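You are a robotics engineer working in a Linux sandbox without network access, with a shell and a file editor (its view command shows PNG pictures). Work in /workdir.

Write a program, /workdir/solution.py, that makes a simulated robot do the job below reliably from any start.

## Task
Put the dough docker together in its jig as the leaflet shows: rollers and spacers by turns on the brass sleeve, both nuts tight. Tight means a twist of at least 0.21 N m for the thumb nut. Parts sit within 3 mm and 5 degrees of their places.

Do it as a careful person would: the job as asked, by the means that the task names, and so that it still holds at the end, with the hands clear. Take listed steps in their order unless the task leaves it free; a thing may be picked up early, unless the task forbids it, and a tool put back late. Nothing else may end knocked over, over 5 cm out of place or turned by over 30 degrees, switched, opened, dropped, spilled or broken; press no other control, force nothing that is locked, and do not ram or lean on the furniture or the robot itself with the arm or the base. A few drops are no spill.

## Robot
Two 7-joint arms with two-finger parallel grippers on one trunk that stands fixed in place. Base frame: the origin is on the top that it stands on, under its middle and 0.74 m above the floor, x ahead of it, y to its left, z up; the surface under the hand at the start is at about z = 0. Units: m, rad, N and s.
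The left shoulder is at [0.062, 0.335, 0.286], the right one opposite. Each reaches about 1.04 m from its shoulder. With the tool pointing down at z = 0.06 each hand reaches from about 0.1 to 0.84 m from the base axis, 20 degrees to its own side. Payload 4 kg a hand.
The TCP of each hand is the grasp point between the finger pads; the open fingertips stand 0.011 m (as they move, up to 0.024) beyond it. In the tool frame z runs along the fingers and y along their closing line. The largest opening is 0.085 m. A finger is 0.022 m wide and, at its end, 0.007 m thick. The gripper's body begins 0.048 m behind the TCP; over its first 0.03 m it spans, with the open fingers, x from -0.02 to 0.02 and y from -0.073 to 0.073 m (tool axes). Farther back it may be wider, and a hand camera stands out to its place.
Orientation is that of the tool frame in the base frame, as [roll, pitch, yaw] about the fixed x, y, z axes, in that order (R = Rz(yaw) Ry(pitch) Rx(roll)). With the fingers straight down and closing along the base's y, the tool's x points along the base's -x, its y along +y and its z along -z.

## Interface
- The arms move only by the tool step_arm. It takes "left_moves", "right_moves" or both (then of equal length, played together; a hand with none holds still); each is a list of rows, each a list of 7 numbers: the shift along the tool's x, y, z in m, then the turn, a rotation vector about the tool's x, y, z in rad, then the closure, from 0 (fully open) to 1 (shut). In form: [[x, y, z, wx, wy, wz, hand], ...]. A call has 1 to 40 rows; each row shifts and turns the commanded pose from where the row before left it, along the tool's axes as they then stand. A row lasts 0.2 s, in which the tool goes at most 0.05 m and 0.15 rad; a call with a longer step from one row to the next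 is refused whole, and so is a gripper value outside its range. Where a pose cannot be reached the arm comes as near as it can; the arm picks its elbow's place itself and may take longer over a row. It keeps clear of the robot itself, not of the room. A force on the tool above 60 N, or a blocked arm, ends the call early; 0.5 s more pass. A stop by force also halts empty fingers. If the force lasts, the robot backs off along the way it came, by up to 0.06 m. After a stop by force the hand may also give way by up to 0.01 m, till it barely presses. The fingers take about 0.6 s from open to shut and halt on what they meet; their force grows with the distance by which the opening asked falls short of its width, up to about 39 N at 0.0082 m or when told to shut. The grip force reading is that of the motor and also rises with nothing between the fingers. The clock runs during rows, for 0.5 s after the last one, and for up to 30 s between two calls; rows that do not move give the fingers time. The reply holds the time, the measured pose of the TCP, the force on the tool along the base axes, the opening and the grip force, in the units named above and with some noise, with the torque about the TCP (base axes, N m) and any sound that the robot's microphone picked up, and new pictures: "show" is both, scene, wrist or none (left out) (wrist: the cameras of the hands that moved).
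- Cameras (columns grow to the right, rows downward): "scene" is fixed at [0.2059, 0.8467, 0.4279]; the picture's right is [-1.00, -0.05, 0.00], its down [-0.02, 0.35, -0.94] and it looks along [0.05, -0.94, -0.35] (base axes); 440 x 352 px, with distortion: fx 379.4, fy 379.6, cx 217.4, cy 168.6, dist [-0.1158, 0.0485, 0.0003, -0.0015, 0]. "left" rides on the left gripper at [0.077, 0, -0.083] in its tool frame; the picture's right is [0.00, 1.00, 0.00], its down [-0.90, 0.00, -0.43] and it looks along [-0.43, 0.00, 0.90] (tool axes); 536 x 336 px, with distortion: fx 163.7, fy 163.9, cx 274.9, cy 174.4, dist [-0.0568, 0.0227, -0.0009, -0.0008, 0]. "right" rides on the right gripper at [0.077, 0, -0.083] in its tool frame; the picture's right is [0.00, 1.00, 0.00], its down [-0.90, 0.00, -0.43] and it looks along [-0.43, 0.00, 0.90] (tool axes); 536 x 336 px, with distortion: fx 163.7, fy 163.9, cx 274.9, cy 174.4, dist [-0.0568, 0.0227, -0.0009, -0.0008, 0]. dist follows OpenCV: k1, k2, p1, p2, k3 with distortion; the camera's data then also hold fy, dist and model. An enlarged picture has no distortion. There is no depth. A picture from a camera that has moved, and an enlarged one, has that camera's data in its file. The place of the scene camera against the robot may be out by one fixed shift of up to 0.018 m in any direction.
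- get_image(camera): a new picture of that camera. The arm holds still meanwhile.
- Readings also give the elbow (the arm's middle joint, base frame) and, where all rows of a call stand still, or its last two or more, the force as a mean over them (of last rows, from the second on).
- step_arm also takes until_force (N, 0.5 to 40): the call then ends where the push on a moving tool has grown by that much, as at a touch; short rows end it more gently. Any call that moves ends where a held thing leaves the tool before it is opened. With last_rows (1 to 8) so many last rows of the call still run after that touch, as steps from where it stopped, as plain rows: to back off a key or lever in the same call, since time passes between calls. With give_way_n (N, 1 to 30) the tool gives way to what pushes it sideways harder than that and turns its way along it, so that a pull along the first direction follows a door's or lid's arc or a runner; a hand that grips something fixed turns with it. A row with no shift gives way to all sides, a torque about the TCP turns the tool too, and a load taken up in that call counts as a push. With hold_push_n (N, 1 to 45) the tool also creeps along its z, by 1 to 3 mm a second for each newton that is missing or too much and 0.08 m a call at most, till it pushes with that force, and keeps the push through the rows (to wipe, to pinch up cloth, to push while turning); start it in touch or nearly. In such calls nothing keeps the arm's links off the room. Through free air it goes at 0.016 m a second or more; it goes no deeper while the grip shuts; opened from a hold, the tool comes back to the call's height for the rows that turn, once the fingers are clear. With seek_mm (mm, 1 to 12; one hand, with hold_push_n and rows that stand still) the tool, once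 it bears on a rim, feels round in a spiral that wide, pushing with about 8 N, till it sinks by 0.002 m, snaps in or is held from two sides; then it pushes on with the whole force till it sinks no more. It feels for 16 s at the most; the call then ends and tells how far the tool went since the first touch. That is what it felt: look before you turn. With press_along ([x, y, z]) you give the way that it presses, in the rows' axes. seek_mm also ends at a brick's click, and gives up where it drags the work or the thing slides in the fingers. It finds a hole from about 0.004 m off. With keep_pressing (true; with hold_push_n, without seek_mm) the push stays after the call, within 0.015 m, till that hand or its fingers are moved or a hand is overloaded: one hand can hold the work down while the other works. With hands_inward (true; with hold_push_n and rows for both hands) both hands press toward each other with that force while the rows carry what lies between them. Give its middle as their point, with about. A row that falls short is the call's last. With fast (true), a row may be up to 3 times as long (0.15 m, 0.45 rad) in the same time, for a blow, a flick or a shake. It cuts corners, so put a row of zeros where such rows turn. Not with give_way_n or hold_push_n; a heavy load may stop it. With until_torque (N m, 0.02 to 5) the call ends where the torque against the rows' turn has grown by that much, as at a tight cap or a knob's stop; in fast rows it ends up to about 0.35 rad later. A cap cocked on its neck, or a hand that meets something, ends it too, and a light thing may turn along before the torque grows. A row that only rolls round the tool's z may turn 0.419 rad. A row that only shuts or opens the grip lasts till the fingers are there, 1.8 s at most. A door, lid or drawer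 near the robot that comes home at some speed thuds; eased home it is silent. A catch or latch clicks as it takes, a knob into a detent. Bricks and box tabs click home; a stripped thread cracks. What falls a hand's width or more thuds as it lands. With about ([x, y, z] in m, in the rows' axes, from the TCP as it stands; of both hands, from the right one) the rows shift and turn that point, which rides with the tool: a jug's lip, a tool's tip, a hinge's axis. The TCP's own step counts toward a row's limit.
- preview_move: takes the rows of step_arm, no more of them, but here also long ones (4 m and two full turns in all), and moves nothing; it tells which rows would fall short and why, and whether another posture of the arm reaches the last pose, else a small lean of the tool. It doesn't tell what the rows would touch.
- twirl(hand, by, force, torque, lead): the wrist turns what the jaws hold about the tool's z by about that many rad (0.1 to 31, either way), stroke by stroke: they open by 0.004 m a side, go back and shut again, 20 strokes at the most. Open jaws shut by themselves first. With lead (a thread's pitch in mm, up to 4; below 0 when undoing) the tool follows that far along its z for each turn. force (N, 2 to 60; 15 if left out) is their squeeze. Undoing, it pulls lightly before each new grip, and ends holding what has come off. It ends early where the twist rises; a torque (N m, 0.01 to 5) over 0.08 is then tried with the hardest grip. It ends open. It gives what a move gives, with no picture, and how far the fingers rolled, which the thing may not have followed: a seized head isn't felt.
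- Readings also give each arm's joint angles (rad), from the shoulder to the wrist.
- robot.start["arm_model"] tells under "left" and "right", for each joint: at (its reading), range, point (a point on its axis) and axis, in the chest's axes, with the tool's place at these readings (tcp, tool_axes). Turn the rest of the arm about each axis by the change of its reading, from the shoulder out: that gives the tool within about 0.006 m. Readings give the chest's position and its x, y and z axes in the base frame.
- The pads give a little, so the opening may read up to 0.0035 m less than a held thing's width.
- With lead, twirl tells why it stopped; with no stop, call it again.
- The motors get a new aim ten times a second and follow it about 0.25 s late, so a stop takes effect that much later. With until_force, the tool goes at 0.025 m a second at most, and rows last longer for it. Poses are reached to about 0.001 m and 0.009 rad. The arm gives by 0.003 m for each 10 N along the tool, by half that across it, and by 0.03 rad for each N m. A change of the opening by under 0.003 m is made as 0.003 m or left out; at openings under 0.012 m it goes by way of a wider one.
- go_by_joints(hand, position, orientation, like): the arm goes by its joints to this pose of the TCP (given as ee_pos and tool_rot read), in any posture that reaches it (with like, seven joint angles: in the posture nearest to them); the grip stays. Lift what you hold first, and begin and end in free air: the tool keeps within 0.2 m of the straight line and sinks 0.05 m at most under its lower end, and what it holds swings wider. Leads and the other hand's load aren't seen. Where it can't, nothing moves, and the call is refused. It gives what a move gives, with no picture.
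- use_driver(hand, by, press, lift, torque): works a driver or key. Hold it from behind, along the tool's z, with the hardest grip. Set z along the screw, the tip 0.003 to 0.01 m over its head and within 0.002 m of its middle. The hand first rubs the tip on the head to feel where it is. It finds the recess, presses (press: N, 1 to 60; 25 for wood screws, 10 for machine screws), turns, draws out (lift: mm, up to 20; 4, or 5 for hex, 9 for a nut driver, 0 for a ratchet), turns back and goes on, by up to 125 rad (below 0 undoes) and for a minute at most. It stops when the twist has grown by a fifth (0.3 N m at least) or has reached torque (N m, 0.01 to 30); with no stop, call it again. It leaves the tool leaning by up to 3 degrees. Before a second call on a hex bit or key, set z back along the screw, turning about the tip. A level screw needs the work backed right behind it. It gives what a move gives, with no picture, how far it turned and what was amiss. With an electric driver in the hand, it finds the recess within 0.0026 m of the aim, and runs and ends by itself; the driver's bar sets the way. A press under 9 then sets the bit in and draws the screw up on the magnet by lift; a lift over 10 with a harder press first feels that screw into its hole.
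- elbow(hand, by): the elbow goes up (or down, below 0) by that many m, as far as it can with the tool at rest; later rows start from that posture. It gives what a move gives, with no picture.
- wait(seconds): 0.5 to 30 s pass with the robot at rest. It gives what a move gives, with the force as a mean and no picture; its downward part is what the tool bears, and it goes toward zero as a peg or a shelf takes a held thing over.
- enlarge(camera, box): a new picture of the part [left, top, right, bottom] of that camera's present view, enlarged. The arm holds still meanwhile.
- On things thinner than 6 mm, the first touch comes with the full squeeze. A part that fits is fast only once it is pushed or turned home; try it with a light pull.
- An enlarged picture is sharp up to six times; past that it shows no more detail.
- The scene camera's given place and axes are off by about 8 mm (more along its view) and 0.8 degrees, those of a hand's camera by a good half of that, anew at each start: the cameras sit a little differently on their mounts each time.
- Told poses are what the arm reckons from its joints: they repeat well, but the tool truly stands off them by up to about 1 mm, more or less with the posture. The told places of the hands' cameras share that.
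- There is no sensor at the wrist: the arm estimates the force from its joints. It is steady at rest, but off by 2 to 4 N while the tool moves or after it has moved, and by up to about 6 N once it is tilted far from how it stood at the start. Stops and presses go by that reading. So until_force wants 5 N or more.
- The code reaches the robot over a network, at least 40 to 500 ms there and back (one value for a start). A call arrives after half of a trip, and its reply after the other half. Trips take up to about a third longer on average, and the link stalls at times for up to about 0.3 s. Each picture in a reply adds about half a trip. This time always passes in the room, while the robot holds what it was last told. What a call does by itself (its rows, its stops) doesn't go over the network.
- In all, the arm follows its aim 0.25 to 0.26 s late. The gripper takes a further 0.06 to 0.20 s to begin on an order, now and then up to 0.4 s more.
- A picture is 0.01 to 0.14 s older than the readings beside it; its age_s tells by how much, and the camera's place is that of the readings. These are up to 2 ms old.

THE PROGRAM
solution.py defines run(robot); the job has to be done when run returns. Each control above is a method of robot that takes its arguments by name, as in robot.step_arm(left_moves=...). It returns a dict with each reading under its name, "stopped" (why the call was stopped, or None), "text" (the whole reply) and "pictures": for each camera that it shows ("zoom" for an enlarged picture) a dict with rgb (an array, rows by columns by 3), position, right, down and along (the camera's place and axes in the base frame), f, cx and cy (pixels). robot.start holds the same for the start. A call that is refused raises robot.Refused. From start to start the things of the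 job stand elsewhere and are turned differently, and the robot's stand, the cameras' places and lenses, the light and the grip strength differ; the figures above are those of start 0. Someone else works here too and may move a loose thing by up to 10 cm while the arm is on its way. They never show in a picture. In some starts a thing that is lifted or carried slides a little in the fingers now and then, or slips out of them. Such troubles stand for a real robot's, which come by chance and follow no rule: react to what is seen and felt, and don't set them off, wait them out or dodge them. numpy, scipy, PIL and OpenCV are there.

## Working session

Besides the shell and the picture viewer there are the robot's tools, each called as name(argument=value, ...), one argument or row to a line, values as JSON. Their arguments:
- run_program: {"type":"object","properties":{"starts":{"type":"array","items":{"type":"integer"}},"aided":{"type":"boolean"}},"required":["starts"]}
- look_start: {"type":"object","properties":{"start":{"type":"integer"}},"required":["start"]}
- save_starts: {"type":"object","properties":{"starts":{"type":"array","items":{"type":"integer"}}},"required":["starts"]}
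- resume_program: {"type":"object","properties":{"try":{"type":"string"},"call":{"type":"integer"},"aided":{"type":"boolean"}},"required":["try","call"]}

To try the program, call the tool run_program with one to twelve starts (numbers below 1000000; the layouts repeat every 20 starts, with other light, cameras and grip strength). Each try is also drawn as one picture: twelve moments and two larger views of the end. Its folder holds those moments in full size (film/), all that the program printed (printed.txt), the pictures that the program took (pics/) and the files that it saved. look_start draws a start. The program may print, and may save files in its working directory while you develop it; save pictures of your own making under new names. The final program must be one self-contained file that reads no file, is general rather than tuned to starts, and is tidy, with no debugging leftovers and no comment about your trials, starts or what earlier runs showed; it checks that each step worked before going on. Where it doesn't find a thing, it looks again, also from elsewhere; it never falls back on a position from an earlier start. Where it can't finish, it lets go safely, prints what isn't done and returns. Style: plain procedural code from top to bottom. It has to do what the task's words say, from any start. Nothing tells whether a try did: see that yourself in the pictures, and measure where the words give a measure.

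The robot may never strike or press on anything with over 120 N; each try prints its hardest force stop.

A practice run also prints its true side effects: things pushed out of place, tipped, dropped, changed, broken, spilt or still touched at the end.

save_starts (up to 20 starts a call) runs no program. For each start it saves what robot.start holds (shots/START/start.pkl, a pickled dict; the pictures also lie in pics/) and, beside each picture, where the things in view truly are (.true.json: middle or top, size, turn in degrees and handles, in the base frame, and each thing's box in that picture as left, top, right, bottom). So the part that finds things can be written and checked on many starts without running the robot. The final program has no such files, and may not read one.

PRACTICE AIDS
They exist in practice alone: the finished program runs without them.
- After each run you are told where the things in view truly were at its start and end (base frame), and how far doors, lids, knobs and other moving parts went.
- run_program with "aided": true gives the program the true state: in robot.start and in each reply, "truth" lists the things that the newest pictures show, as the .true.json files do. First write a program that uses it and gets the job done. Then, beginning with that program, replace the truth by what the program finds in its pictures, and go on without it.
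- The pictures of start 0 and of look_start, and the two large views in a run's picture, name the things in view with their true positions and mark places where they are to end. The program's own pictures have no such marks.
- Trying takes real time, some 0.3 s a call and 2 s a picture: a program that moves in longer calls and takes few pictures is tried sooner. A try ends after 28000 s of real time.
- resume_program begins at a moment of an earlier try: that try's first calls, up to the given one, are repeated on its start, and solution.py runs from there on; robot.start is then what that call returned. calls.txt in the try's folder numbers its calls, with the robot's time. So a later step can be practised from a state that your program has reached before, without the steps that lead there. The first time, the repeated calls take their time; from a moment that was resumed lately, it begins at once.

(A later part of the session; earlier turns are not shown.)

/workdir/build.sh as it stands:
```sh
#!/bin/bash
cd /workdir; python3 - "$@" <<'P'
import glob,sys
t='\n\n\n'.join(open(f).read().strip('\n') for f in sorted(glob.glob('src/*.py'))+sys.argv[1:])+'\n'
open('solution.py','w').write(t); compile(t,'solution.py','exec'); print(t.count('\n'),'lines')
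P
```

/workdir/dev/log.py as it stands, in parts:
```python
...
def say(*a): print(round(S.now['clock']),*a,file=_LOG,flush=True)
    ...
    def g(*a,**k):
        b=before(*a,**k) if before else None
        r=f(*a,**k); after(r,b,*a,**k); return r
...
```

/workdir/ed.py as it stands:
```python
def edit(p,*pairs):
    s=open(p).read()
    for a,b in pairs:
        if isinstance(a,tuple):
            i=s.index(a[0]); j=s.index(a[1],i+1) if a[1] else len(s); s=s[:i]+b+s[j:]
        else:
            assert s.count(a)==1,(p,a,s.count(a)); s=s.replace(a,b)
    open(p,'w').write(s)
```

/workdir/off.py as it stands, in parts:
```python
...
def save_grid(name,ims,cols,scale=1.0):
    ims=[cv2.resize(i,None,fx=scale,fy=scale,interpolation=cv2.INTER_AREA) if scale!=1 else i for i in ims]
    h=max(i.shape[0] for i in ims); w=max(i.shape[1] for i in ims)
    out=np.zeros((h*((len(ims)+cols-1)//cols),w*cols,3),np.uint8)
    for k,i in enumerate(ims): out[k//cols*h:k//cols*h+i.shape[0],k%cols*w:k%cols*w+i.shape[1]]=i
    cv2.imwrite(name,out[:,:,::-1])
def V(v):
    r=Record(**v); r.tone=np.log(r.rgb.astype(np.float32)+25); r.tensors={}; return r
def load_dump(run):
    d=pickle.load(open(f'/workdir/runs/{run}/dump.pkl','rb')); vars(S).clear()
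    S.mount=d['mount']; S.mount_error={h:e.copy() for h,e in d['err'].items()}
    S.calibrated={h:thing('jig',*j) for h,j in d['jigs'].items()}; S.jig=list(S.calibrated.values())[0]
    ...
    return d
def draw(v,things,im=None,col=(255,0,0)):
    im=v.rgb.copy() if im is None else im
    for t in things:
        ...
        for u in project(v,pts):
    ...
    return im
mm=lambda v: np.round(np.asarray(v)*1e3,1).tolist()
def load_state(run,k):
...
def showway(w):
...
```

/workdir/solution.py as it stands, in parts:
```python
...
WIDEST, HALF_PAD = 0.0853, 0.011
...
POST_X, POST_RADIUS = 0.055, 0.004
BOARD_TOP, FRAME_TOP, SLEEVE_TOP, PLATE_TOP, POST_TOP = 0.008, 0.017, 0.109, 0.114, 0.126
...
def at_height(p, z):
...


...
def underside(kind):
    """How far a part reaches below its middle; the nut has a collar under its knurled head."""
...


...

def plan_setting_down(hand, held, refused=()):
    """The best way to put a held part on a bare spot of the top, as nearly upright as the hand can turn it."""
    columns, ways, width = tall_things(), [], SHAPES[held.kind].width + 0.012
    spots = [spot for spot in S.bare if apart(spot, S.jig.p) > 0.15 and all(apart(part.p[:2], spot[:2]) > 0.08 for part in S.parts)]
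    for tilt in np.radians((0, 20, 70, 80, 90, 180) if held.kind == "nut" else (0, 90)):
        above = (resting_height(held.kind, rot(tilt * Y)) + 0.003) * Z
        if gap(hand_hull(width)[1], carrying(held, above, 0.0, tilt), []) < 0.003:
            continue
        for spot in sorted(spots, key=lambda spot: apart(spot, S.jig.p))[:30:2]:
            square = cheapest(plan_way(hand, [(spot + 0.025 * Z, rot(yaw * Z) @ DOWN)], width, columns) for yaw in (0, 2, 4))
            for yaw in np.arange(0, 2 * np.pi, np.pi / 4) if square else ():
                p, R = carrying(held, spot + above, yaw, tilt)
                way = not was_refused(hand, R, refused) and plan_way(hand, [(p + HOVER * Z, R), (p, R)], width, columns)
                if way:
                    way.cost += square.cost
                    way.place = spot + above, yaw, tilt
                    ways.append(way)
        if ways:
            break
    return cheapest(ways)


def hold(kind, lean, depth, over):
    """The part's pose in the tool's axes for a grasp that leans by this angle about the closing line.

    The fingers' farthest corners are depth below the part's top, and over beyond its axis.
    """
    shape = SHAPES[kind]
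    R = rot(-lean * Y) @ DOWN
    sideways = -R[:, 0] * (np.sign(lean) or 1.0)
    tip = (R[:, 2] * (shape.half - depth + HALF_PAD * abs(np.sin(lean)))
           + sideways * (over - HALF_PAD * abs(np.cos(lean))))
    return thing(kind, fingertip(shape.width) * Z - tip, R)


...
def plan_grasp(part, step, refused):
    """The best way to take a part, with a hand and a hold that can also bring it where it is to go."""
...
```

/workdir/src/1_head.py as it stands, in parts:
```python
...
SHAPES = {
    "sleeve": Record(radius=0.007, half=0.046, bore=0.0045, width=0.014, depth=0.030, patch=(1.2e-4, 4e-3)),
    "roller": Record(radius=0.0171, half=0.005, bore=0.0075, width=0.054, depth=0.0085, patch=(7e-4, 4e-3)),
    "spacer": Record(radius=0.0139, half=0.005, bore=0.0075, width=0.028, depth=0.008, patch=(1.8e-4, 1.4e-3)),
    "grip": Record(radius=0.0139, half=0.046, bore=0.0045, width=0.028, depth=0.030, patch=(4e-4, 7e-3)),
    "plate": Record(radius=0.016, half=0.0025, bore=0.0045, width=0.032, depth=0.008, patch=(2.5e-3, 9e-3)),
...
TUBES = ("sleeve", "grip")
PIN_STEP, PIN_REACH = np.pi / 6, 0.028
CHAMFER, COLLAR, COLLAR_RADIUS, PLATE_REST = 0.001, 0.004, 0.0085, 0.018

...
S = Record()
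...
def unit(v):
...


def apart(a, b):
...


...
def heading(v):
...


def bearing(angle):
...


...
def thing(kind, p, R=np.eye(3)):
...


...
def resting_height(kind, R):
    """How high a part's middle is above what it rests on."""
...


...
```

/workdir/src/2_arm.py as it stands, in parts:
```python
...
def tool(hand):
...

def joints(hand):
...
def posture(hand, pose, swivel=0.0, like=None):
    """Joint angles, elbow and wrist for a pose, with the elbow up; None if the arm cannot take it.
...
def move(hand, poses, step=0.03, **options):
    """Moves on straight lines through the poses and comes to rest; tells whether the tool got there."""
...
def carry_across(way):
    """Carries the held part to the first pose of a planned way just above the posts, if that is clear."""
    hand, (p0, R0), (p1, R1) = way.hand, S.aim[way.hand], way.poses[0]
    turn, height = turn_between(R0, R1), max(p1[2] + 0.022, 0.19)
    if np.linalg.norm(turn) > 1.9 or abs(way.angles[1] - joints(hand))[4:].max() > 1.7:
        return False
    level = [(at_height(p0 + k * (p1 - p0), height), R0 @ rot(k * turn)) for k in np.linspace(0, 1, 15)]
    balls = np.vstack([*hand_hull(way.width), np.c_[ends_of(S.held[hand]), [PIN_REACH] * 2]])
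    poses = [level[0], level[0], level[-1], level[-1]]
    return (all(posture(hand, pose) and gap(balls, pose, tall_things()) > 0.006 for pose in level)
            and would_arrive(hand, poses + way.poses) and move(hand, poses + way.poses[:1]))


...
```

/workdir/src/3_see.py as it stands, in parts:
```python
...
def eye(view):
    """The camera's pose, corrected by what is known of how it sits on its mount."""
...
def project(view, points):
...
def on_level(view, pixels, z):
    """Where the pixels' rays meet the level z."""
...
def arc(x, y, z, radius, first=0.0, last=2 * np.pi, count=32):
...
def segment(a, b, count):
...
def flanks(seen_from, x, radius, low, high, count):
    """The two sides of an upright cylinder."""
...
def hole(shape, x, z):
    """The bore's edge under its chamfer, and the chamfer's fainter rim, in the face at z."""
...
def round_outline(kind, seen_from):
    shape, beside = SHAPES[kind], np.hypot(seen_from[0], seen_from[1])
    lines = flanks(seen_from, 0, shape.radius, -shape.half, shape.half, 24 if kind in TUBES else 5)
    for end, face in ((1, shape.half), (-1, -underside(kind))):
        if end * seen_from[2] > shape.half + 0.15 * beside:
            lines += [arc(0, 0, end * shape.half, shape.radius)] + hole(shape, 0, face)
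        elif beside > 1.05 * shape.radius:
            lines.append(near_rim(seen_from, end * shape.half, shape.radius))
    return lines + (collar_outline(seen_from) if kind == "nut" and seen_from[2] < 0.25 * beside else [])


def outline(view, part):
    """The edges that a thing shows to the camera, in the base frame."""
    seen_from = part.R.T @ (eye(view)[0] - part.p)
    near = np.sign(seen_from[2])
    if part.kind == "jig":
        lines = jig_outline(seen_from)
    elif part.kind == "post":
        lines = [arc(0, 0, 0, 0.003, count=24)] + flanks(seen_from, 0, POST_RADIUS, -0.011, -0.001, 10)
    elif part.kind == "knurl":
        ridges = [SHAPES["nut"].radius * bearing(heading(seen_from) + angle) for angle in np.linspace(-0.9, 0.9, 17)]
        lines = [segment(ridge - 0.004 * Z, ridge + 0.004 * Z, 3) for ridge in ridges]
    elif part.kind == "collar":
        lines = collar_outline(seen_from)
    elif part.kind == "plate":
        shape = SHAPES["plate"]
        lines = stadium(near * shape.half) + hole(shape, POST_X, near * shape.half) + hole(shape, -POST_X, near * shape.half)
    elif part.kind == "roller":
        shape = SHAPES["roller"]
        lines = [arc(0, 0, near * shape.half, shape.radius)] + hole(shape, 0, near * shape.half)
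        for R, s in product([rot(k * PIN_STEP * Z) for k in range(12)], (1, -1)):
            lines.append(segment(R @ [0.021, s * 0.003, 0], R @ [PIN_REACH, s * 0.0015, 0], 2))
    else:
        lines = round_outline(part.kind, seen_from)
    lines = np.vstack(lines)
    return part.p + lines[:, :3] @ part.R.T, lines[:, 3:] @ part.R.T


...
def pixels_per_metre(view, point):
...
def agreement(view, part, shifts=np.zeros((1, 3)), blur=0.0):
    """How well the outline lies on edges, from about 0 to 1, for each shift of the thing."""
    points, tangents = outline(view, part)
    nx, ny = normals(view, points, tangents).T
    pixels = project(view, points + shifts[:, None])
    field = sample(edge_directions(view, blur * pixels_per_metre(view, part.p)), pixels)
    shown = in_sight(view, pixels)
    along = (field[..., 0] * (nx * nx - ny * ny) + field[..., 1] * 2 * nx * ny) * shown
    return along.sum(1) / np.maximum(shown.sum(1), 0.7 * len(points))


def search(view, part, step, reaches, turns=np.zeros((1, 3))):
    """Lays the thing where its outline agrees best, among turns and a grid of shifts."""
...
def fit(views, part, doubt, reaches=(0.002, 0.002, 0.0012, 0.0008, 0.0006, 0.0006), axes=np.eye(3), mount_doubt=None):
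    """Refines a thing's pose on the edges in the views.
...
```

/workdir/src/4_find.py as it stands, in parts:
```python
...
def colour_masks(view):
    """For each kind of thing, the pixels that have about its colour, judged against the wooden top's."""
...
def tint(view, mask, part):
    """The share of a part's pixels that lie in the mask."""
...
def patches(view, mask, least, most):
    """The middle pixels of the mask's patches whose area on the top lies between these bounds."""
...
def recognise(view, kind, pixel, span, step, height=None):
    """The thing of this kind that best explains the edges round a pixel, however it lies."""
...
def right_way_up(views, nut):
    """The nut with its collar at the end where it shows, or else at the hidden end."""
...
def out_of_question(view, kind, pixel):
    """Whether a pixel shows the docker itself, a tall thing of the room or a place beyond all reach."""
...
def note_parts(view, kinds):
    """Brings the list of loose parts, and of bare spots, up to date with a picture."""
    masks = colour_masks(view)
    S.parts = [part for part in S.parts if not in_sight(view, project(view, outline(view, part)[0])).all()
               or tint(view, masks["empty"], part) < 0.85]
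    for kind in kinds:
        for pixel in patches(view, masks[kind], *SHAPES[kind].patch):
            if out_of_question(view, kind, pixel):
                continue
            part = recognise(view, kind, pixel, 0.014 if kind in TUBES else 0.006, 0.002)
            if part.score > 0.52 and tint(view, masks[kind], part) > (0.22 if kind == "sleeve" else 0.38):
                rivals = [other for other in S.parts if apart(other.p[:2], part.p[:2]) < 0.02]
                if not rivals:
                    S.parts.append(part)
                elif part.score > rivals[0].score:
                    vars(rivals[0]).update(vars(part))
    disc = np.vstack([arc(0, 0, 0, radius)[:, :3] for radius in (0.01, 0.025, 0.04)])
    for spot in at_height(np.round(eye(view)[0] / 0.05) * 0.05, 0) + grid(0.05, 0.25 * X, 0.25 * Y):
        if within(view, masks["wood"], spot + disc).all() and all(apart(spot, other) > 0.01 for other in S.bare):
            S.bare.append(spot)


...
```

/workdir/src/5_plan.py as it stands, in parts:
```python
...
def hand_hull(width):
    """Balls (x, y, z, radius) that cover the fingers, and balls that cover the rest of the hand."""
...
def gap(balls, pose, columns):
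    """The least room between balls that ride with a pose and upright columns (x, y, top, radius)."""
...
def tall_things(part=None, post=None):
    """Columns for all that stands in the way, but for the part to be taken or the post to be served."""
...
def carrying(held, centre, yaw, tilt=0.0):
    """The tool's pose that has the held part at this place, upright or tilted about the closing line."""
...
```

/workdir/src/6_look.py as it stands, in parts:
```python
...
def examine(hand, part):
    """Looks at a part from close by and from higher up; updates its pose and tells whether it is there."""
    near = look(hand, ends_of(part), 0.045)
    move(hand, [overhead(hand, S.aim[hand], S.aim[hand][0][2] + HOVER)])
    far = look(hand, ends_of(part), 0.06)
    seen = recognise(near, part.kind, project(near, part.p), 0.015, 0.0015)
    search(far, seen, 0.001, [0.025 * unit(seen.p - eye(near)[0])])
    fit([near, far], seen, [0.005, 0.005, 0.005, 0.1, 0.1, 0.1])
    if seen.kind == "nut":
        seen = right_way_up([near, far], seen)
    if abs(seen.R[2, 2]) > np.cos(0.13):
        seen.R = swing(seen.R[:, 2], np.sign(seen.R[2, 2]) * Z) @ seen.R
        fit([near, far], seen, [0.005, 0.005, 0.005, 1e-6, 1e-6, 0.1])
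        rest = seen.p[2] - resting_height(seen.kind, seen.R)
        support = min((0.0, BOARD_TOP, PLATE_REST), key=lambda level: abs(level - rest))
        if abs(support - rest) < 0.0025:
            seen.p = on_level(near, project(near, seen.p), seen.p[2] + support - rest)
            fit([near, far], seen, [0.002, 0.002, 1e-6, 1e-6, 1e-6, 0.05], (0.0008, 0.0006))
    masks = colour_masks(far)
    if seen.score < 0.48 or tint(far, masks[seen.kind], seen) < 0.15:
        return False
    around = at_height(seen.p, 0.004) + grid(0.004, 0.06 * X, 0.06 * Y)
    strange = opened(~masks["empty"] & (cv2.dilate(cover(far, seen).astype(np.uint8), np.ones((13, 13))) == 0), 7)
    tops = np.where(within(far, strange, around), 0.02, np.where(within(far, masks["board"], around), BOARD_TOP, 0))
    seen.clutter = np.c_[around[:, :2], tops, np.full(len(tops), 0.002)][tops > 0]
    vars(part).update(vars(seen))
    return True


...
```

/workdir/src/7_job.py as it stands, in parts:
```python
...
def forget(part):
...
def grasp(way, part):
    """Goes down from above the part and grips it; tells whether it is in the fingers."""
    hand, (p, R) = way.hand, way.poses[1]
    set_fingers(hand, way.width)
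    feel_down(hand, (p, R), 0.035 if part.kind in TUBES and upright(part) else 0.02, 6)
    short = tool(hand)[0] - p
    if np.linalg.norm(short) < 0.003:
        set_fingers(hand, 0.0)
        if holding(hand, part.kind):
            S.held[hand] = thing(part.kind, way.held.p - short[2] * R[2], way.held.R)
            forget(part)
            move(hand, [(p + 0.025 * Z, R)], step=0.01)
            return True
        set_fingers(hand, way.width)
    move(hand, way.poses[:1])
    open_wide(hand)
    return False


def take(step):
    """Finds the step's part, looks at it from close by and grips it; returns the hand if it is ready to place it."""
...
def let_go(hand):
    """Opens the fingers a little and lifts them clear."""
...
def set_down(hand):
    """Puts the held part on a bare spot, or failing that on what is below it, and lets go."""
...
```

```bash
cd /workdir && grep -h ' parts ' runs/022*/log.txt | tr ' ' '\n' | grep -o ':0\.[0-9]*' | sort | uniq -c | tr '\n' ' '; echo; grep -h ' parts ' runs/022*/log.txt | grep -oE '[a-z]+\[[^]]*\]T?:0\.[56][0-9]?' | tr '\n' ' '; cat > /tmp/a.py <<'E'
from off import *
d=load_dump('025_start30')
ims=[]
for views,kind,b,p,R in d['examine']:
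    if apart(p[:2],[.2169,-.1413])<.01:
        vs=[V(v) for v in views]
        t=thing(kind,p,R)
        for v in vs:
            print(v.f,mm(eye(v)[0]),agreement(v,t),agreement(v,thing('knurl',p,R),blur=.001))
            ims+= [draw(v,[t])]
save_grid('/tmp/g.png',ims,2)
E
PYTHONPATH=. python3 /tmp/a.py
```

```text
      1 :0.57       1 :0.58       2 :0.59       1 :0.62       3 :0.63       3 :0.64       3 :0.65       1 :0.69       2 :0.70       1 :0.71       1 :0.72       1 :0.73       4 :0.75      13 :0.76       8 :0.77      11 :0.78       3 :0.79       8 :0.80       4 :0.81       3 :0.82       4 :0.83       3 :0.84       4 :0.85       3 :0.86       4 :0.87       8 :0.88       4 :0.89      10 :0.90      12 :0.91      14 :0.92      14 :0.93       6 :0.94       1 :0.95 
sleeve[359, 0, 11]T:0.64 sleeve[311, 51, 11]T:0.63 grip[142, -417, 14]T:0.64 grip[222, -203, 18]T:0.64 sleeve[359, 2, 11]T:0.62 grip[557, -119, 49]:0.63 sleeve[359, 1, 11]T:0.65 sleeve[310, 51, 11]T:0.65 sleeve[438, 80, 49]:0.57 sleeve[357, 382, 11]T:0.59 sleeve[102, 580, 51]:0.58 roller[216, 178, 9]:0.69 sleeve[416, 190, 50]:0.63 nut[174, -303, 14]:0.59 sleeve[212, -1, 11]T:0.65 Traceback (most recent call last):
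  File "/tmp/a.py", line 1, in <module>
    from off import *
  File "/workdir/off.py", line 2, in <module>
    import numpy as np, cv2
ModuleNotFoundError: No module named 'cv2'
```

View /tmp/g.png

```text
The path /tmp/g.png does not exist. Please provide a valid path.
```

```bash
cd /workdir && echo $PYTHONPATH; cp /tmp/a.py ./_a.py && python3 _a.py
```

```text
607.5 [179.0, -167.6, 183.9] [0.42729525] [0.73715171]
606.2 [179.0, -167.2, 244.3] [0.3261758] [0.84611477]
```

View /tmp/g.png

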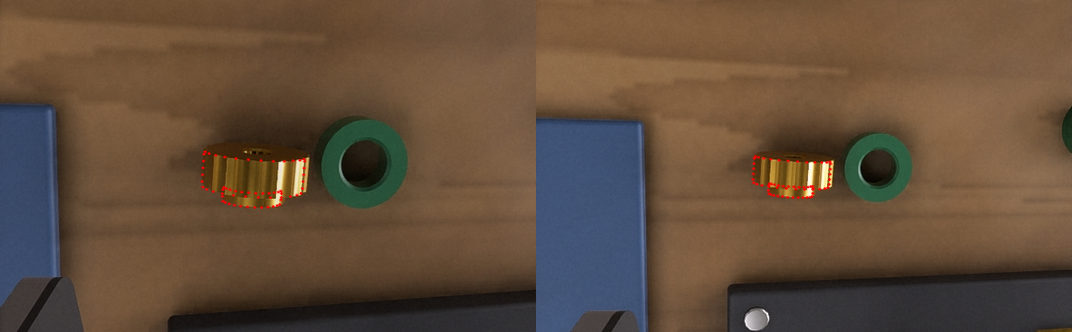

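```bash
cd /workdir && ls runs/025_start17 | grep -v '^o_' | head -20; grep -h nut runs/025_start17/*.json 2>/dev/null | head -5; sed -n 90,140p runs/025_start17/log.txt | cut -c1-220
```

```text
calls.txt
dump.pkl
film
film.png
log.txt
pics
printed.txt
solution.py
796    ! step_arm stopped in row 4 (right hand): the held thing left the tool; the commanded pose is now the measured one [] [192.9, -887.9, 65.8] 
796   SLIPPED nut [192.9, -887.9, 65.8] 0.0
823 examine right nut True [132.1, -896.6, 22.7] moved [-5.4, 1.7, 4.1] tilt 80 0.56 clutter 147
841 examine right nut True [135.7, -894.3, -4.6] moved [3.6, 2.3, -27.4] tilt 91 0.59 clutter 174
841   plan nut [135.7, -894.3, -4.6] None refused 0
841   TAKE FAILED nut
855   noted new [('nut', [143.7, -898.2, 19.4], 0.59)] gone []
859   noted new [('nut', [242.5, -421.2, 19.9], 0.56), ('nut', [212.4, -735.4, 19.5], 0.62), ('nut', [212.4, -783.3, 19.1], 0.68)] gone []
864 examine right nut False [177.3, -618.9, 3.6] moved [1.7, -13.3, -16.1] tilt 85 0.14 clutter 0
864   TAKE FAILED nut
868   noted new [('nut', [138.8, -857.5, 18.4], 0.61)] gone []
872   noted new [('nut', [160.7, -618.6, 18.2], 0.52)] gone []
877 examine right nut True [212.2, -789.0, 31.1] moved [-0.3, -5.8, 12.0] tilt 87 0.63 clutter 608
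897 examine right nut True [213.6, -782.1, 21.2] moved [1.4, 7.0, -9.9] tilt 87 0.61 clutter 631
917 examine right nut True [213.1, -788.3, 15.1] moved [-0.5, -6.3, -6.1] tilt 95 0.6 clutter 621
927   grasp False lean 35 cost 2.32 w 0.0848 0.1
927   plan nut [213.1, -788.3, 15.1] None refused 1
927   TAKE FAILED nut
932   noted new [('nut', [212.6, -885.3, 19.9], 0.64)] gone []
943 examine right nut False [236.4, -414.4, 7.7] moved [-6.1, 6.8, -12.1] tilt 84 0.44 clutter 0
943   TAKE FAILED nut
971 examine right nut True [139.7, -717.3, 32.3] moved [-1.4, -13.9, 14.2] tilt 80 0.55 clutter 238
992 examine right nut True [133.8, -729.3, -2.5] moved [-6.0, -11.9, -34.8] tilt 92 0.67 clutter 110
992   plan nut [133.8, -729.3, -2.5] None refused 0
992   TAKE FAILED nut
994 END cpu 57
```

```bash
cd /workdir && cat > _a.py <<'E'
from off import *
import off
for run in ('025_start30','025_start17'):
    d=load_dump(run); seen=[]
    for v in d['tiles'][d['ntiles']:]:
        v=V(v); masks=colour_masks(v)
        for px in patches(v,masks['nut'],*SHAPES['nut'].patch):
            if out_of_question(v,'nut',px): continue
            t=recognise(v,'nut',px,.006,.002); ti=tint(v,masks['nut'],t)
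            side=abs(unit(eye(v)[0]-t.p)@t.R[:,2])
            if t.score>.4 and ti>.38:
                k=agreement(v,thing('knurl',t.p,t.R),blur=.001)[0]
                seen.append((run[-2:],mm(t.p)[:2],round(t.score,2),round(ti,2),round(side,2),round(k,2),round(pixels_per_metre(v,t.p))))
    seen.sort(key=lambda s:-s[5])
    print(len(seen))
    for s in seen[:16]: print(*s)
E
python3 _a.py
```

```text
72
30 [214.8, -140.4] 0.46 0.87 0.18 0.77 984
30 [215.9, -139.9] 0.48 0.8 0.09 0.72 1003
30 [217.9, -139.1] 0.53 0.9 0.06 0.69 974
30 [215.2, -140.2] 0.44 0.59 0.96 0.33 1003
30 [179.9, -784.2] 0.59 0.66 0.01 0.07 1154
30 [417.4, 113.1] 0.48 0.69 0.96 0.06 887
30 [183.9, -431.8] 0.44 0.45 0.21 0.01 1028
30 [221.3, 119.6] 0.6 0.64 0.82 -0.0 1126
30 [499.1, -692.9] 0.41 0.41 0.03 -0.02 1102
30 [324.2, 173.6] 0.62 0.43 0.61 -0.03 860
30 [497.3, -455.3] 0.49 0.56 0.0 -0.07 1143
30 [170.2, -453.2] 0.45 0.42 0.02 -0.1 1093
30 [425.5, -275.3] 0.48 0.44 0.18 -0.13 886
30 [410.8, -577.0] 0.4 0.45 0.24 -0.14 1078
30 [710.1, -304.1] 0.41 0.7 0.13 -0.14 864
30 [217.7, 120.2] 0.53 0.47 0.99 -0.16 901
92
17 [178.3, 26.7] 0.46 0.86 0.22 0.66 1182
17 [178.3, 26.7] 0.47 0.89 0.23 0.63 1068
17 [173.4, -622.2] 0.41 0.43 0.27 -0.0 986
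17 [176.4, -645.6] 0.43 0.41 0.04 -0.01 998
17 [134.7, -386.2] 0.4 0.94 0.06 -0.02 1099
17 [121.5, -403.0] 0.48 0.63 0.01 -0.1 1121
17 [381.7, 155.0] 0.4 0.65 0.93 -0.11 759
17 [131.6, -845.8] 0.57 0.59 0.2 -0.2 1001
17 [382.4, 153.9] 0.55 0.65 0.99 -0.21 843
17 [134.1, -227.1] 0.74 0.84 0.96 -0.23 897
17 [137.1, -904.7] 0.64 0.5 0.04 -0.24 1009
17 [131.1, -832.9] 0.5 0.54 0.25 -0.24 950
17 [172.8, -624.9] 0.46 0.44 0.29 -0.24 990
17 [182.9, -500.4] 0.48 0.51 0.01 -0.25 965
17 [136.1, -830.4] 0.67 0.55 0.02 -0.28 1007
17 [273.3, -461.9] 0.57 0.42 0.17 -0.29 921
```

```bash
cd /workdir && python3 - <<'E'
from ed import edit
edit('src/3_see.py',
('''    elif part.kind == "knurl":
        ridges = [SHAPES["nut"].radius * bearing(heading(seen_from) + angle) for angle in np.linspace(-0.9, 0.9, 17)]
        lines = [segment(ridge - 0.004 * Z, ridge + 0.004 * Z, 3) for ridge in ridges]
''',''),
('''def outline(view, part):
    """The edges that a thing shows to the camera, in the base frame."""''','''def knurling(seen_from):
    ridges = [SHAPES["nut"].radius * bearing(heading(seen_from) + angle) for angle in np.linspace(-0.9, 0.9, 17)]
    return [segment(ridge - 0.0035 * Z, ridge + 0.0035 * Z, 4) for ridge in ridges]


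def outline(view, part, textured=False):
    """The edges that a thing shows to the camera, in the base frame; if textured, with a nut's knurling."""'''),
('''        lines = round_outline(part.kind, seen_from)
    lines''','''        lines = round_outline(part.kind, seen_from)
    if textured and part.kind == "nut" and abs(unit(seen_from)[2]) < 0.45:
        lines += knurling(seen_from)
    lines'''),
('''    points, tangents = outline(view, part)
    nx, ny''','''    points, tangents = outline(view, part, textured=True)
    nx, ny'''),
('''        if end * seen_from[2] > shape.half + 0.15 * beside:
            lines += [arc(0, 0, end * shape.half, shape.radius)] + hole(shape, 0, face)
''','''        facing = end * seen_from[2] - shape.half
        if facing > 0.05 * beside:
            lines += [arc(0, 0, end * shape.half, shape.radius)] + (hole(shape, 0, face) if facing > 0.15 * beside else [])
'''))
E
cat > _a.py <<'E'
from off import *
import off
ims=[]
for run in ('025_start30','025_start17'):
    d=load_dump(run); seen=[]
    for v in d['tiles'][d['ntiles']:]:
        v=V(v); masks=colour_masks(v)
        for px in patches(v,masks['nut'],*SHAPES['nut'].patch):
            if out_of_question(v,'nut',px): continue
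            t=recognise(v,'nut',px,.006,.002); ti=tint(v,masks['nut'],t)
            side=abs(unit(eye(v)[0]-t.p)@t.R[:,2])
            if t.score>.4 and ti>.38:
                seen.append((run[-2:],mm(t.p),round(t.score,2),round(ti,2),round(side,2),np.round(t.R[:,2],2)))
    seen.sort(key=lambda s:-s[2])
    print(len(seen))
    for s in seen[:26]: print(*s)
d=load_dump('025_start30')
for views,kind,b,p,R in d['examine']:
    if apart(p[:2],[.2169,-.1413])<.01:
        near,far=[V(v) for v in views]
        seen = recognise(near, kind, project(near, b), 0.015, 0.0015); print(mm(seen.p),seen.R[:,2],seen.score)
        search(far, seen, 0.001, [0.025 * unit(seen.p - eye(near)[0])]); print(mm(seen.p),seen.R[:,2],seen.score)
        fit([near, far], seen, [0.005, 0.005, 0.005, 0.1, 0.1, 0.1]); print(mm(seen.p),seen.R[:,2],seen.score)
        seen = right_way_up([near, far], seen); print(mm(seen.p),seen.R[:,2],seen.score)
        ims+=[draw(v,[seen])[100:260,180:360] for v in (near,far)]
save_grid('/tmp/g.png',ims,2,2.5)
E
python3 _a.py
```

```text
27
30 [149.1, -102.4, 11.2] 0.9 0.95 0.98 [-0.  0.  1.]
30 [236.9, -319.4, 14.6] 0.9 0.81 0.95 [-0.  0.  1.]
30 [163.8, -236.0, 13.0] 0.89 0.99 0.93 [-0.  0.  1.]
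30 [163.8, -236.1, 13.0] 0.89 1.0 0.93 [-0.  0.  1.]
30 [163.6, -235.9, 13.3] 0.88 1.0 0.93 [-0.  0.  1.]
30 [163.7, -236.1, 12.9] 0.88 1.0 0.93 [-0.  0.  1.]
30 [164.4, -235.9, 12.2] 0.86 0.99 0.93 [-0.  0.  1.]
30 [164.1, -237.1, 12.0] 0.86 0.97 0.98 [-0.  0.  1.]
30 [149.1, -102.3, 10.8] 0.84 0.96 0.98 [-0. -0.  1.]
30 [164.9, -236.2, 11.4] 0.83 0.99 0.91 [0. 0. 1.]
30 [191.1, -81.6, 10.3] 0.83 0.94 0.98 [-0.  0.  1.]
30 [232.4, -186.7, 16.7] 0.82 0.8 0.69 [0.   0.68 0.73]
30 [150.3, -102.9, 11.3] 0.81 0.95 0.98 [-0. -0.  1.]
30 [191.4, -81.7, 10.3] 0.81 0.93 0.99 [-0.  0.  1.]
30 [150.2, -103.0, 11.3] 0.8 0.95 0.98 [-0.  0.  1.]
30 [237.5, -319.2, 12.6] 0.77 0.77 0.89 [0. 0. 1.]
30 [165.4, -237.3, 11.3] 0.76 0.99 0.94 [-0. -0.  1.]
30 [217.9, -139.1, 17.7] 0.68 0.9 0.06 [1.   0.03 0.09]
30 [215.7, -140.0, 19.4] 0.65 0.79 0.11 [ 1.   -0.04 -0.  ]
30 [215.2, -140.8, 19.2] 0.62 0.82 0.04 [ 1.   -0.04  0.05]
30 [324.2, 173.6, 18.2] 0.62 0.43 0.61 [-0.49 -0.87 -0.1 ]
30 [214.8, -140.4, 18.8] 0.61 0.87 0.18 [ 1.   -0.02 -0.  ]
30 [221.3, 119.6, 20.2] 0.6 0.64 0.82 [ 0.4  -0.81  0.42]
30 [217.7, 120.2, 19.0] 0.53 0.47 0.99 [-0.26 -0.59  0.76]
30 [218.0, -140.9, 19.1] 0.52 0.95 0.33 [ 1.   -0.05  0.02]
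30 [218.5, 121.7, 15.6] 0.51 0.52 0.99 [-0.24 -0.41  0.88]
24
17 [173.3, -302.0, 14.7] 0.92 0.87 0.92 [-0.  0.  1.]
17 [172.5, -301.0, 12.9] 0.91 0.76 0.99 [-0. -0.  1.]
17 [173.6, -304.5, 15.0] 0.91 0.84 0.98 [-0.  0.  1.]
17 [175.0, -302.5, 13.8] 0.9 0.86 0.85 [-0.  0.  1.]
17 [175.2, -302.5, 13.6] 0.9 0.87 0.85 [-0.  0.  1.]
17 [172.7, -305.0, 13.7] 0.9 0.71 0.97 [0. 0. 1.]
17 [172.7, -302.5, 15.0] 0.89 0.76 0.95 [-0.  0.  1.]
17 [172.7, -301.9, 15.9] 0.89 0.78 0.97 [-0.  0.  1.]
17 [49.1, -150.1, 11.2] 0.85 0.95 0.99 [-0.  0.  1.]
17 [49.0, -150.0, 11.6] 0.85 0.95 0.99 [-0.  0.  1.]
17 [134.1, -227.1, 9.1] 0.74 0.84 0.96 [ 0. -0.  1.]
17 [264.0, -199.9, 13.4] 0.69 0.69 0.83 [-0.  0.  1.]
17 [179.3, 29.2, 18.3] 0.57 0.91 0.01 [ 0.88 -0.47  0.  ]
17 [382.4, 153.9, 15.0] 0.55 0.65 0.99 [-0.4  -0.11  0.91]
17 [211.8, -731.1, 17.7] 0.53 0.41 0.48 [0.75 0.06 0.65]
17 [178.2, 26.6, 18.7] 0.52 0.91 0.23 [ 0.88 -0.48 -0.01]
17 [178.4, 27.0, 18.1] 0.52 0.91 0.24 [ 0.87 -0.49 -0.02]
17 [447.5, -174.8, 16.5] 0.51 0.46 0.89 [0.11 0.32 0.94]
17 [138.7, -834.4, 20.0] 0.44 0.39 0.47 [-0.96 -0.02  0.28]
17 [209.7, -834.7, 20.5] 0.43 0.41 0.5 [-0.93 -0.01  0.36]
17 [131.1, -835.2, 19.5] 0.42 0.47 0.48 [ 0.96 -0.01  0.29]
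17 [210.7, -834.9, 20.8] 0.41 0.42 0.45 [-0.95 -0.03  0.3 ]
17 [381.7, 155.0, 20.1] 0.4 0.65 0.93 [-0.51 -0.34  0.79]
17 [212.5, -885.1, 19.0] 0.4 0.43 0.52 [-0.91 -0.03  0.41]
[217.2, -141.4, 10.9] [ 0.9953543  -0.07755232  0.05705661] 0.5402206007623899
[216.1, -142.2, 15.8] [ 0.9953543  -0.07755232  0.05705661] 0.6096220458827892
[217.5, -141.4, 11.1] [ 0.99338471 -0.07498778  0.08696926] 0.6137759967687644
[217.9, -141.4, 11.0] [ 0.99089193 -0.0743453   0.11227626] 0.6080342712041116
```

View /tmp/g.png

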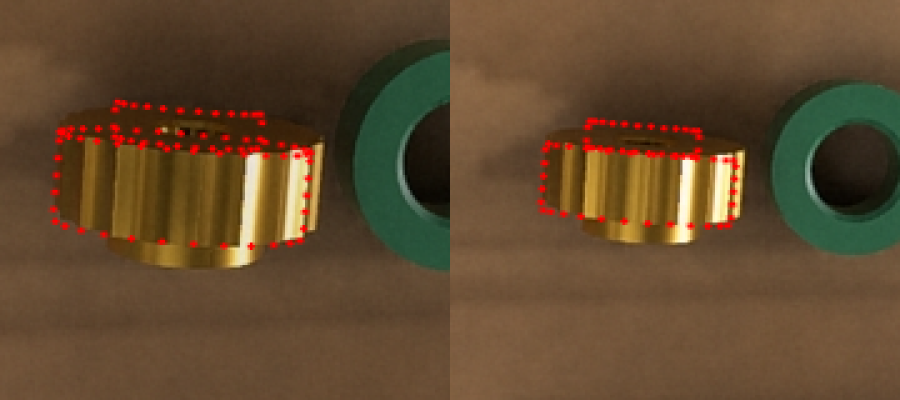

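```bash
cd /workdir && python3 - <<'E'
from ed import edit
edit('src/3_see.py',
('''    lines = flanks(seen_from, 0, shape.radius, -shape.half, shape.half, 24 if kind in TUBES else 5)
''','''    lines = flanks(seen_from, 0, shape.radius + RIDGE * (kind == "nut"), -shape.half, shape.half, 24 if kind in TUBES else 5)
'''))
edit('src/1_head.py',
('''CHAMFER, COLLAR, COLLAR_RADIUS, PLATE_REST = 0.001, 0.004, 0.0085, 0.018''','''CHAMFER, PLATE_REST = 0.001, 0.018
RIDGE, COLLAR, COLLAR_RADIUS = 0.0005, 0.004, 0.0085'''))
edit('src/4_find.py',
('''            if part.score > 0.52 and tint(view, masks[kind], part) > (0.22 if kind == "sleeve" else 0.38):
''','''            share = tint(view, masks[kind], part)
            if part.score > (0.45 if share > 0.75 else 0.52) and share > (0.22 if kind == "sleeve" else 0.38):
'''))
edit('src/6_look.py',
('''    masks = colour_masks(far)
    if seen.score < 0.48''','''    seen.p = on_level(near, project(near, seen.p), max(seen.p[2], resting_height(seen.kind, seen.R)))
    masks = colour_masks(far)
    if seen.score < 0.48'''))
edit('src/7_job.py',
('''            S.held[hand] = thing(part.kind, way.held.p - short[2] * R[2], way.held.R)
            forget(part)
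            move(hand, [(p + 0.025 * Z, R)], step=0.01)
            return True
''','''            S.held[hand] = thing(part.kind, way.held.p - short[2] * R[2], way.held.R)
            forget(part)
            move(hand, [(p + 0.025 * Z, R)], step=0.01, until_force=20)
            if tool(hand)[0][2] > p[2] + 0.018:
                return True
            del S.held[hand]
'''))
edit('src/2_arm.py',
('''    if np.linalg.norm(turn) > 1.9 or abs(way.angles[1] - joints(hand))[4:].max() > 1.7:''','''    if np.linalg.norm(turn) > 2.3 or abs(way.angles[1] - joints(hand))[4:].max() > 2.4:'''),
('''    return (all(posture(hand, pose) and gap(balls, pose, tall_things()) > 0.006 for pose in level)
''','''    return (all(reachable(hand, pose) and gap(balls, pose, tall_things()) > 0.006 for pose in level)
'''))
E
grep -h "high route" runs/02[45]*/log.txt | head -30; grep -n "until_force" src/*.py | cut -c1-140
```

```text
472   high route [0.5, -0.4, -0.1, -0.2, 0.7, 2.4, 0.2]
230   high route [0.9, -0.4, -0.0, -0.2, 0.1, 2.1, 0.1]
234   high route [-0.1, 0.6, 0.0, -0.5, -2.5, 2.1, 0.2]
234   high route [0.6, 0.5, 0.0, -0.2, -2.6, 2.0, 0.4]
234   high route [0.7, 1.0, 0.0, -1.4, -1.0, 2.6, 1.7]
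234   high route [1.6, 0.6, 0.0, -0.4, -0.4, 1.9, 1.5]
234   high route [0.2, 0.6, 0.0, -0.5, -0.3, 0.6, 3.1]
606   high route [0.4, -0.6, -0.0, 0.8, 0.0, -0.2, -0.2]
468   high route [2.4, 0.1, 0.1, -0.4, 1.3, 0.7, -1.7]
565   high route [2.6, -0.1, 0.1, -0.1, 1.3, 0.2, -1.9]
670   high route [1.2, -0.4, -0.1, 0.7, -1.3, -0.5, 1.0]
492   high route [-0.6, -0.4, 0.2, 0.2, -1.0, 1.9, -0.5]
src/7_job.py:35:        move(hand, [pose], step=0.02, until_force=force)
src/7_job.py:49:            move(hand, [(p + 0.025 * Z, R)], step=0.01, until_force=20)
src/7_job.py:143:        move(hand, [end], step=0.02, until_force=8)
src/7_job.py:146:            move(hand, [(at_height(S.aim[hand][0], end[0][2]), end[1])], step=0.02, until_force=8)
src/7_job.py:166:            move(hand, [(at_height(S.aim[hand][0], 0.02), S.aim[hand][1])], until_force=6)
src/7_job.py:178:        move(hand, way.poses[1:], step=0.02, until_force=12)
src/7_job.py:186:    move(hand, [(place, swing(R[:, 2], -Z) @ R)], until_force=6)
```

```bash
cd /workdir && python3 - <<'E'
from ed import edit
edit('src/2_arm.py',
('''    return (all(reachable(hand, pose) and gap(balls, pose, tall_things()) > 0.006 for pose in level)
''','''    awkward = sum(posture(hand, pose) is None for pose in level)
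    return (awkward < 5 and min(gap(balls, pose, tall_things()) for pose in level) > 0.006
'''))
edit('src/7_job.py',
('''            forget(part)
            move(hand, [(p + 0.025 * Z, R)], step=0.01, until_force=20)
            if tool(hand)[0][2] > p[2] + 0.018:
                return True
''','''            move(hand, [(p + 0.025 * Z, R)], step=0.01, until_force=20)
            if tool(hand)[0][2] > p[2] + 0.018:
                forget(part)
                return True
'''))
E
cat > dev/rim.py <<'E'
# practice only: stands the nut on its rim again and again
_RIM=dict(on=False)
_holds=holds
def holds(part):
    if _RIM['on'] and part.R[2,2]>0.9:
        return [(0.0,hold('nut',np.radians(l),0.0095,HALF_PAD+0.006)) for l in (45,40)]
    return _holds(part)
_tbr=to_be_righted
def to_be_righted(part): return _RIM['on'] or _tbr(part)
import inspect as _insp
def leaflet(): return [Record(kind='nut',x=POST_X,z=PLATE_TOP+underside('nut'),turn=0.0)]
def do_step(step):
    for k in range(3):
        say('RIM',k); _RIM['on']=True
        try: take(step)
        except Slipped: let_go(S.busy); S.missed=[at_height(tool(S.busy)[0],0)]
        _RIM['on']=False
        S.parts=[]
        for n in range(5):
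            try: hand=take(step)
            except Slipped: let_go(S.busy); S.missed=[at_height(tool(S.busy)[0],0)]; continue
            if hand: set_down(hand); S.parts=[]; break
E
./build.sh dev/log.py dev/rim.py && sed -i 's/for tilt in np.radians((0, 20, 70, 80, 90, 180) if/for tilt in np.radians((90, 85) if _RIM["on"] else (0, 20, 70, 80, 90, 180) if/' solution.py && grep -c '_RIM\["on"\]' solution.py
```

```text
1621 lines
1
```

run_program(
  starts=[21],
)

```text
start 21: the program ran to its end; ended at 238 s after 162 calls; force stops 0; side effects: none; picture: runs/026_start21/film.png
truly, at the start (base frame, m): brass sleeve middle [0.466, -0.305, 0.054], turned -86.0 degrees; wooden grip middle [0.443, -0.085, 0.046], turned 96.0 degrees; pin roller middle [0.252, 0.247, 0.005], turned 63.0 degrees; pin roller middle [0.218, 0.123, 0.005], turned -97.0 degrees; pin roller middle [0.391, 0.273, 0.005], turned -170.0 degrees; pin roller middle [0.377, 0.091, 0.005], turned 146.0 degrees; pin roller middle [0.489, 0.121, 0.005], turned 152.0 degrees; green spacer middle [0.302, 0.07, 0.005], turned 40.0 degrees; green spacer middle [0.274, -0.067, 0.005], turned -49.0 degrees; green spacer middle [0.263, -0.207, 0.005], turned -161.0 degrees; green spacer middle [0.21, -0.196, 0.005], turned 105.0 degrees; side plate middle [0.389, -0.355, 0.021], turned -86.0 degrees; thumb nut middle [0.16, -0.129, 0.007], turned 17.0 degrees; thumb nut middle [0.321, -0.426, 0.015], turned -31.0 degrees; blue parts board middle [0.389, -0.355, 0.015], turned -86.0 degrees; docker frame middle [0.36, -0.11, 0.069], turned -90.0 degrees
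truly, at the end (base frame, m): brass sleeve middle [0.466, -0.305, 0.054], turned -86.0 degrees; wooden grip middle [0.443, -0.085, 0.046], turned 96.0 degrees; pin roller middle [0.252, 0.247, 0.005], turned 63.0 degrees; pin roller middle [0.218, 0.123, 0.005], turned -97.0 degrees; pin roller middle [0.391, 0.273, 0.005], turned -170.0 degrees; pin roller middle [0.377, 0.091, 0.005], turned 146.0 degrees; pin roller middle [0.489, 0.121, 0.005], turned 152.0 degrees; green spacer middle [0.302, 0.07, 0.005], turned 40.0 degrees; green spacer middle [0.274, -0.067, 0.005], turned -49.0 degrees; green spacer middle [0.263, -0.207, 0.005], turned -161.0 degrees; green spacer middle [0.21, -0.196, 0.005], turned 105.0 degrees; side plate middle [0.389, -0.355, 0.021], turned -86.0 degrees; thumb nut middle [0.101, -0.1, 0.007], turned 24.0 degrees; thumb nut middle [0.5, -0.2, 0.007], turned 9.0 degrees; chocolate star topper middle [0.265, -0.725, 0.039], turned -90.0 degrees; chocolate figure seven middle [0.235, -0.821, 0.037], turned -90.0 degrees
```

```bash
cd /workdir; cut -c1-170 runs/026_start21/log.txt | tail -n +6
```

```text
110 parts grip[443, -85, 47]:0.76 nut[159, -129, 9]:0.84 nut[322, -427, 15]:0.92 roller[377, 90, 8]:0.82 roller[488, 122, 9]:0.80 roller[392, 273, 10]:0.80 roller[376, 92
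110 RIM 0
110   plan nut [159.4, -128.8, 8.7] None refused 0
110   TAKE FAILED nut
129   noted new [('nut', [323.7, -429.7, 13.5], 0.76), ('nut', [159.6, -128.8, 9.8], 0.87)] gone []
139 examine left nut True [321.2, -426.9, 17.0] moved [-0.1, -0.2, 0.6] tilt 0 0.85 clutter 655
148   grasp True lean 20 cost 1.05 w 0.028 28.5
153   in hand [0.0, 0.2, -0.0] [0.0, -0.2, 0.0] stay/slid 0.61 0.64 w 0.028
159   SET DOWN
159 RIM 1
170   noted new [('nut', [499.4, -199.0, 13.3], 0.9)] gone []
170   plan nut [499.4, -199.0, 13.3] None refused 0
170   TAKE FAILED nut
170   noted new [('nut', [499.3, -198.9, 13.6], 0.9)] gone []
177 examine left nut True [500.7, -200.0, 9.0] moved [1.2, -0.9, -4.0] tilt 0 0.81 clutter 48
187   grasp True lean 0 cost 0.07 w 0.0295 28.7
189   in hand [0.1, 0.3, -0.0] [0.0, 0.0, 0.0] stay/slid 0.61 0.61 w 0.0295
195   SET DOWN
195 RIM 2
203   noted new [('nut', [499.1, -199.1, 13.2], 0.9)] gone []
203   plan nut [499.1, -199.1, 13.2] None refused 0
203   TAKE FAILED nut
203   noted new [('nut', [498.9, -199.0, 13.8], 0.9)] gone []
209   noted new [('nut', [158.4, -130.1, 12.0], 0.81)] gone []
216 examine left nut True [159.5, -128.9, 9.0] moved [-0.3, -0.3, -0.5] tilt 0 0.81 clutter 23
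226   grasp True lean 0 cost 0.08 w 0.028 29.2
230   in hand [-0.6, 0.0, -0.0] [0.0, -0.2, 0.0] stay/slid 0.62 0.62 w 0.028
235   SET DOWN
238 END cpu 14
```

```bash
cd /workdir && cat > _a.py <<'E'
from off import *
import off
load_state('022_start74',12); S.failed=[]
for lean in (45,-45):
  for tilt in (90,-90):
    held=hold('nut',np.radians(lean),0.0095,HALF_PAD+0.006)
    p,R=carrying(held,np.array([0,0,.0175]),0.0,np.radians(tilt))
    print(lean,tilt,round(np.degrees(np.arccos(-R[2,2]))),mm(gap(hand_hull(.042)[1],(p,R),[])),mm(gap(hand_hull(.042)[0],(p,R),[])))
E
python3 _a.py
```

```text
45 90 135 -264.3 -2.6
45 -90 45 4.5 3.0
-45 90 45 24.7 3.0
-45 -90 135 -264.3 -2.6
```

```bash
cd /workdir && sed -i "s/for l in (45,40)/for l in (-35,-30,-25,40)/" dev/rim.py && ./build.sh dev/log.py dev/rim.py && sed -i 's/for tilt in np.radians((0, 20, 70, 80, 90, 180) if/for tilt in np.radians((90, -90) if _RIM["on"] else (0, 20, 70, 80, 90, 180) if/' solution.py && cat > _a.py <<'E'
import off
from off import *
load_state('022_start74',12); S.failed=[]
src=open('solution.py').read()
i=src.index('def plan_setting_down'); j=src.index('def hold(')
exec(src[i:j],vars(off)); 
t=open('dev/rim.py').read(); exec(t,vars(off)); off._RIM['on']=True
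for part in S.parts:
    if part.kind=='nut':
        part.clutter=np.zeros((0,4)); w=off.plan_grasp(part,off.leaflet()[0],[]); showway(w)
        if w: showway(off.plan_setting_down(w.hand,w.held))
E
python3 _a.py
```

```text
1621 lines
   left cost 0.21 top [318.3, 178.7, 330.0] lean 25 yaw 45 q [0.17, 0.13, 0.0, 1.74, -0.35, 1.54, -0.89]
   left cost 2.58 top [384.4, 715.6, 330.0] lean 65 yaw -45 q [-1.36, 0.81, 0.0, 1.13, -0.93, 1.88, 2.18]
  None
```

run_program(
  starts=[21,34],
)

```text
start 21: the program ran to its end; ended at 1500 s after 756 calls; force stops 0; side effects: none; picture: runs/027_start21/film.png
truly, at the start (base frame, m): brass sleeve middle [0.466, -0.305, 0.054], turned -86.0 degrees; wooden grip middle [0.443, -0.085, 0.046], turned 96.0 degrees; pin roller middle [0.252, 0.247, 0.005], turned 63.0 degrees; pin roller middle [0.218, 0.123, 0.005], turned -97.0 degrees; pin roller middle [0.391, 0.273, 0.005], turned -170.0 degrees; pin roller middle [0.377, 0.091, 0.005], turned 146.0 degrees; pin roller middle [0.489, 0.121, 0.005], turned 152.0 degrees; green spacer middle [0.302, 0.07, 0.005], turned 40.0 degrees; green spacer middle [0.274, -0.067, 0.005], turned -49.0 degrees; green spacer middle [0.263, -0.207, 0.005], turned -161.0 degrees; green spacer middle [0.21, -0.196, 0.005], turned 105.0 degrees; side plate middle [0.389, -0.355, 0.021], turned -86.0 degrees; thumb nut middle [0.16, -0.129, 0.007], turned 17.0 degrees; thumb nut middle [0.321, -0.426, 0.015], turned -31.0 degrees; blue parts board middle [0.389, -0.355, 0.015], turned -86.0 degrees; docker frame middle [0.36, -0.11, 0.069], turned -90.0 degrees
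truly, at the end (base frame, m): brass sleeve middle [0.466, -0.305, 0.054], turned -86.0 degrees; wooden grip middle [0.443, -0.085, 0.046], turned 96.0 degrees; pin roller middle [0.252, 0.247, 0.005], turned 63.0 degrees; pin roller middle [0.218, 0.123, 0.005], turned -97.0 degrees; pin roller middle [0.391, 0.273, 0.005], turned -170.0 degrees; pin roller middle [0.377, 0.091, 0.005], turned 146.0 degrees; pin roller middle [0.489, 0.121, 0.005], turned 152.0 degrees; green spacer middle [0.302, 0.07, 0.005], turned 40.0 degrees; green spacer middle [0.274, -0.067, 0.005], turned -49.0 degrees; green spacer middle [0.263, -0.207, 0.005], turned -161.0 degrees; green spacer middle [0.21, -0.196, 0.005], turned 105.0 degrees; side plate middle [0.389, -0.355, 0.021], turned -86.0 degrees; thumb nut middle [0.201, -0.051, 0.014], turned -45.0 degrees; thumb nut middle [0.196, -0.252, 0.014], turned 0.0 degrees; docker leaflet middle [0.67, 0.112, 0.133], turned -92.0 degrees

start 34: the program ran to its end; ended at 554 s after 297 calls; force stops 0; side effects: none; picture: runs/027_start34/film.png
truly, at the start (base frame, m): brass sleeve middle [0.499, 0.29, 0.054], turned -92.0 degrees; wooden grip middle [0.244, 0.453, 0.046], turned 179.0 degrees; pin roller middle [0.066, 0.735, 0.005], turned -27.0 degrees; pin roller middle [0.09, 0.6, 0.005], turned 46.0 degrees; pin roller middle [0.248, 0.733, 0.005], turned 1.0 degrees; pin roller middle [0.32, 0.644, 0.005], turned -44.0 degrees; pin roller middle [0.454, 0.676, 0.005], turned 23.0 degrees; green spacer middle [0.164, 0.601, 0.005], turned -35.0 degrees; green spacer middle [0.27, 0.506, 0.005], turned -171.0 degrees; green spacer middle [0.198, 0.395, 0.005], turned -139.0 degrees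; green spacer middle [0.184, 0.463, 0.005], turned -66.0 degrees; side plate middle [0.417, 0.248, 0.021], turned -92.0 degrees; thumb nut middle [0.297, 0.352, 0.011], turned 76.0 degrees; thumb nut middle [0.311, 0.175, 0.015], turned 33.0 degrees; almond ring middle [0.302, 0.025, 0.011], turned -90.0 degrees; almond ring middle [0.302, 0.025, 0.011], turned -90.0 degrees
truly, at the end (base frame, m): brass sleeve middle [0.499, 0.29, 0.054], turned -92.0 degrees; wooden grip middle [0.244, 0.453, 0.046], turned 179.0 degrees; pin roller middle [0.066, 0.735, 0.005], turned -27.0 degrees; pin roller middle [0.09, 0.6, 0.005], turned 46.0 degrees; pin roller middle [0.248, 0.733, 0.005], turned 1.0 degrees; pin roller middle [0.32, 0.644, 0.005], turned -44.0 degrees; pin roller middle [0.454, 0.676, 0.005], turned 23.0 degrees; green spacer middle [0.164, 0.601, 0.005], turned -35.0 degrees; green spacer middle [0.27, 0.506, 0.005], turned -171.0 degrees; green spacer middle [0.198, 0.395, 0.005], turned -139.0 degrees; green spacer middle [0.184, 0.463, 0.005], turned -66.0 degrees; side plate middle [0.417, 0.248, 0.021], turned -92.0 degrees; thumb nut middle [0.215, 0.963, 0.014], turned -75.0 degrees; thumb nut middle [0.447, 0.745, 0.014], turned 36.0 degrees; docker leaflet middle [0.645, 0.704, 0.133], turned -98.0 degrees; docker frame middle [0.36, 0.49, 0.069], turned -90.0 degrees
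```

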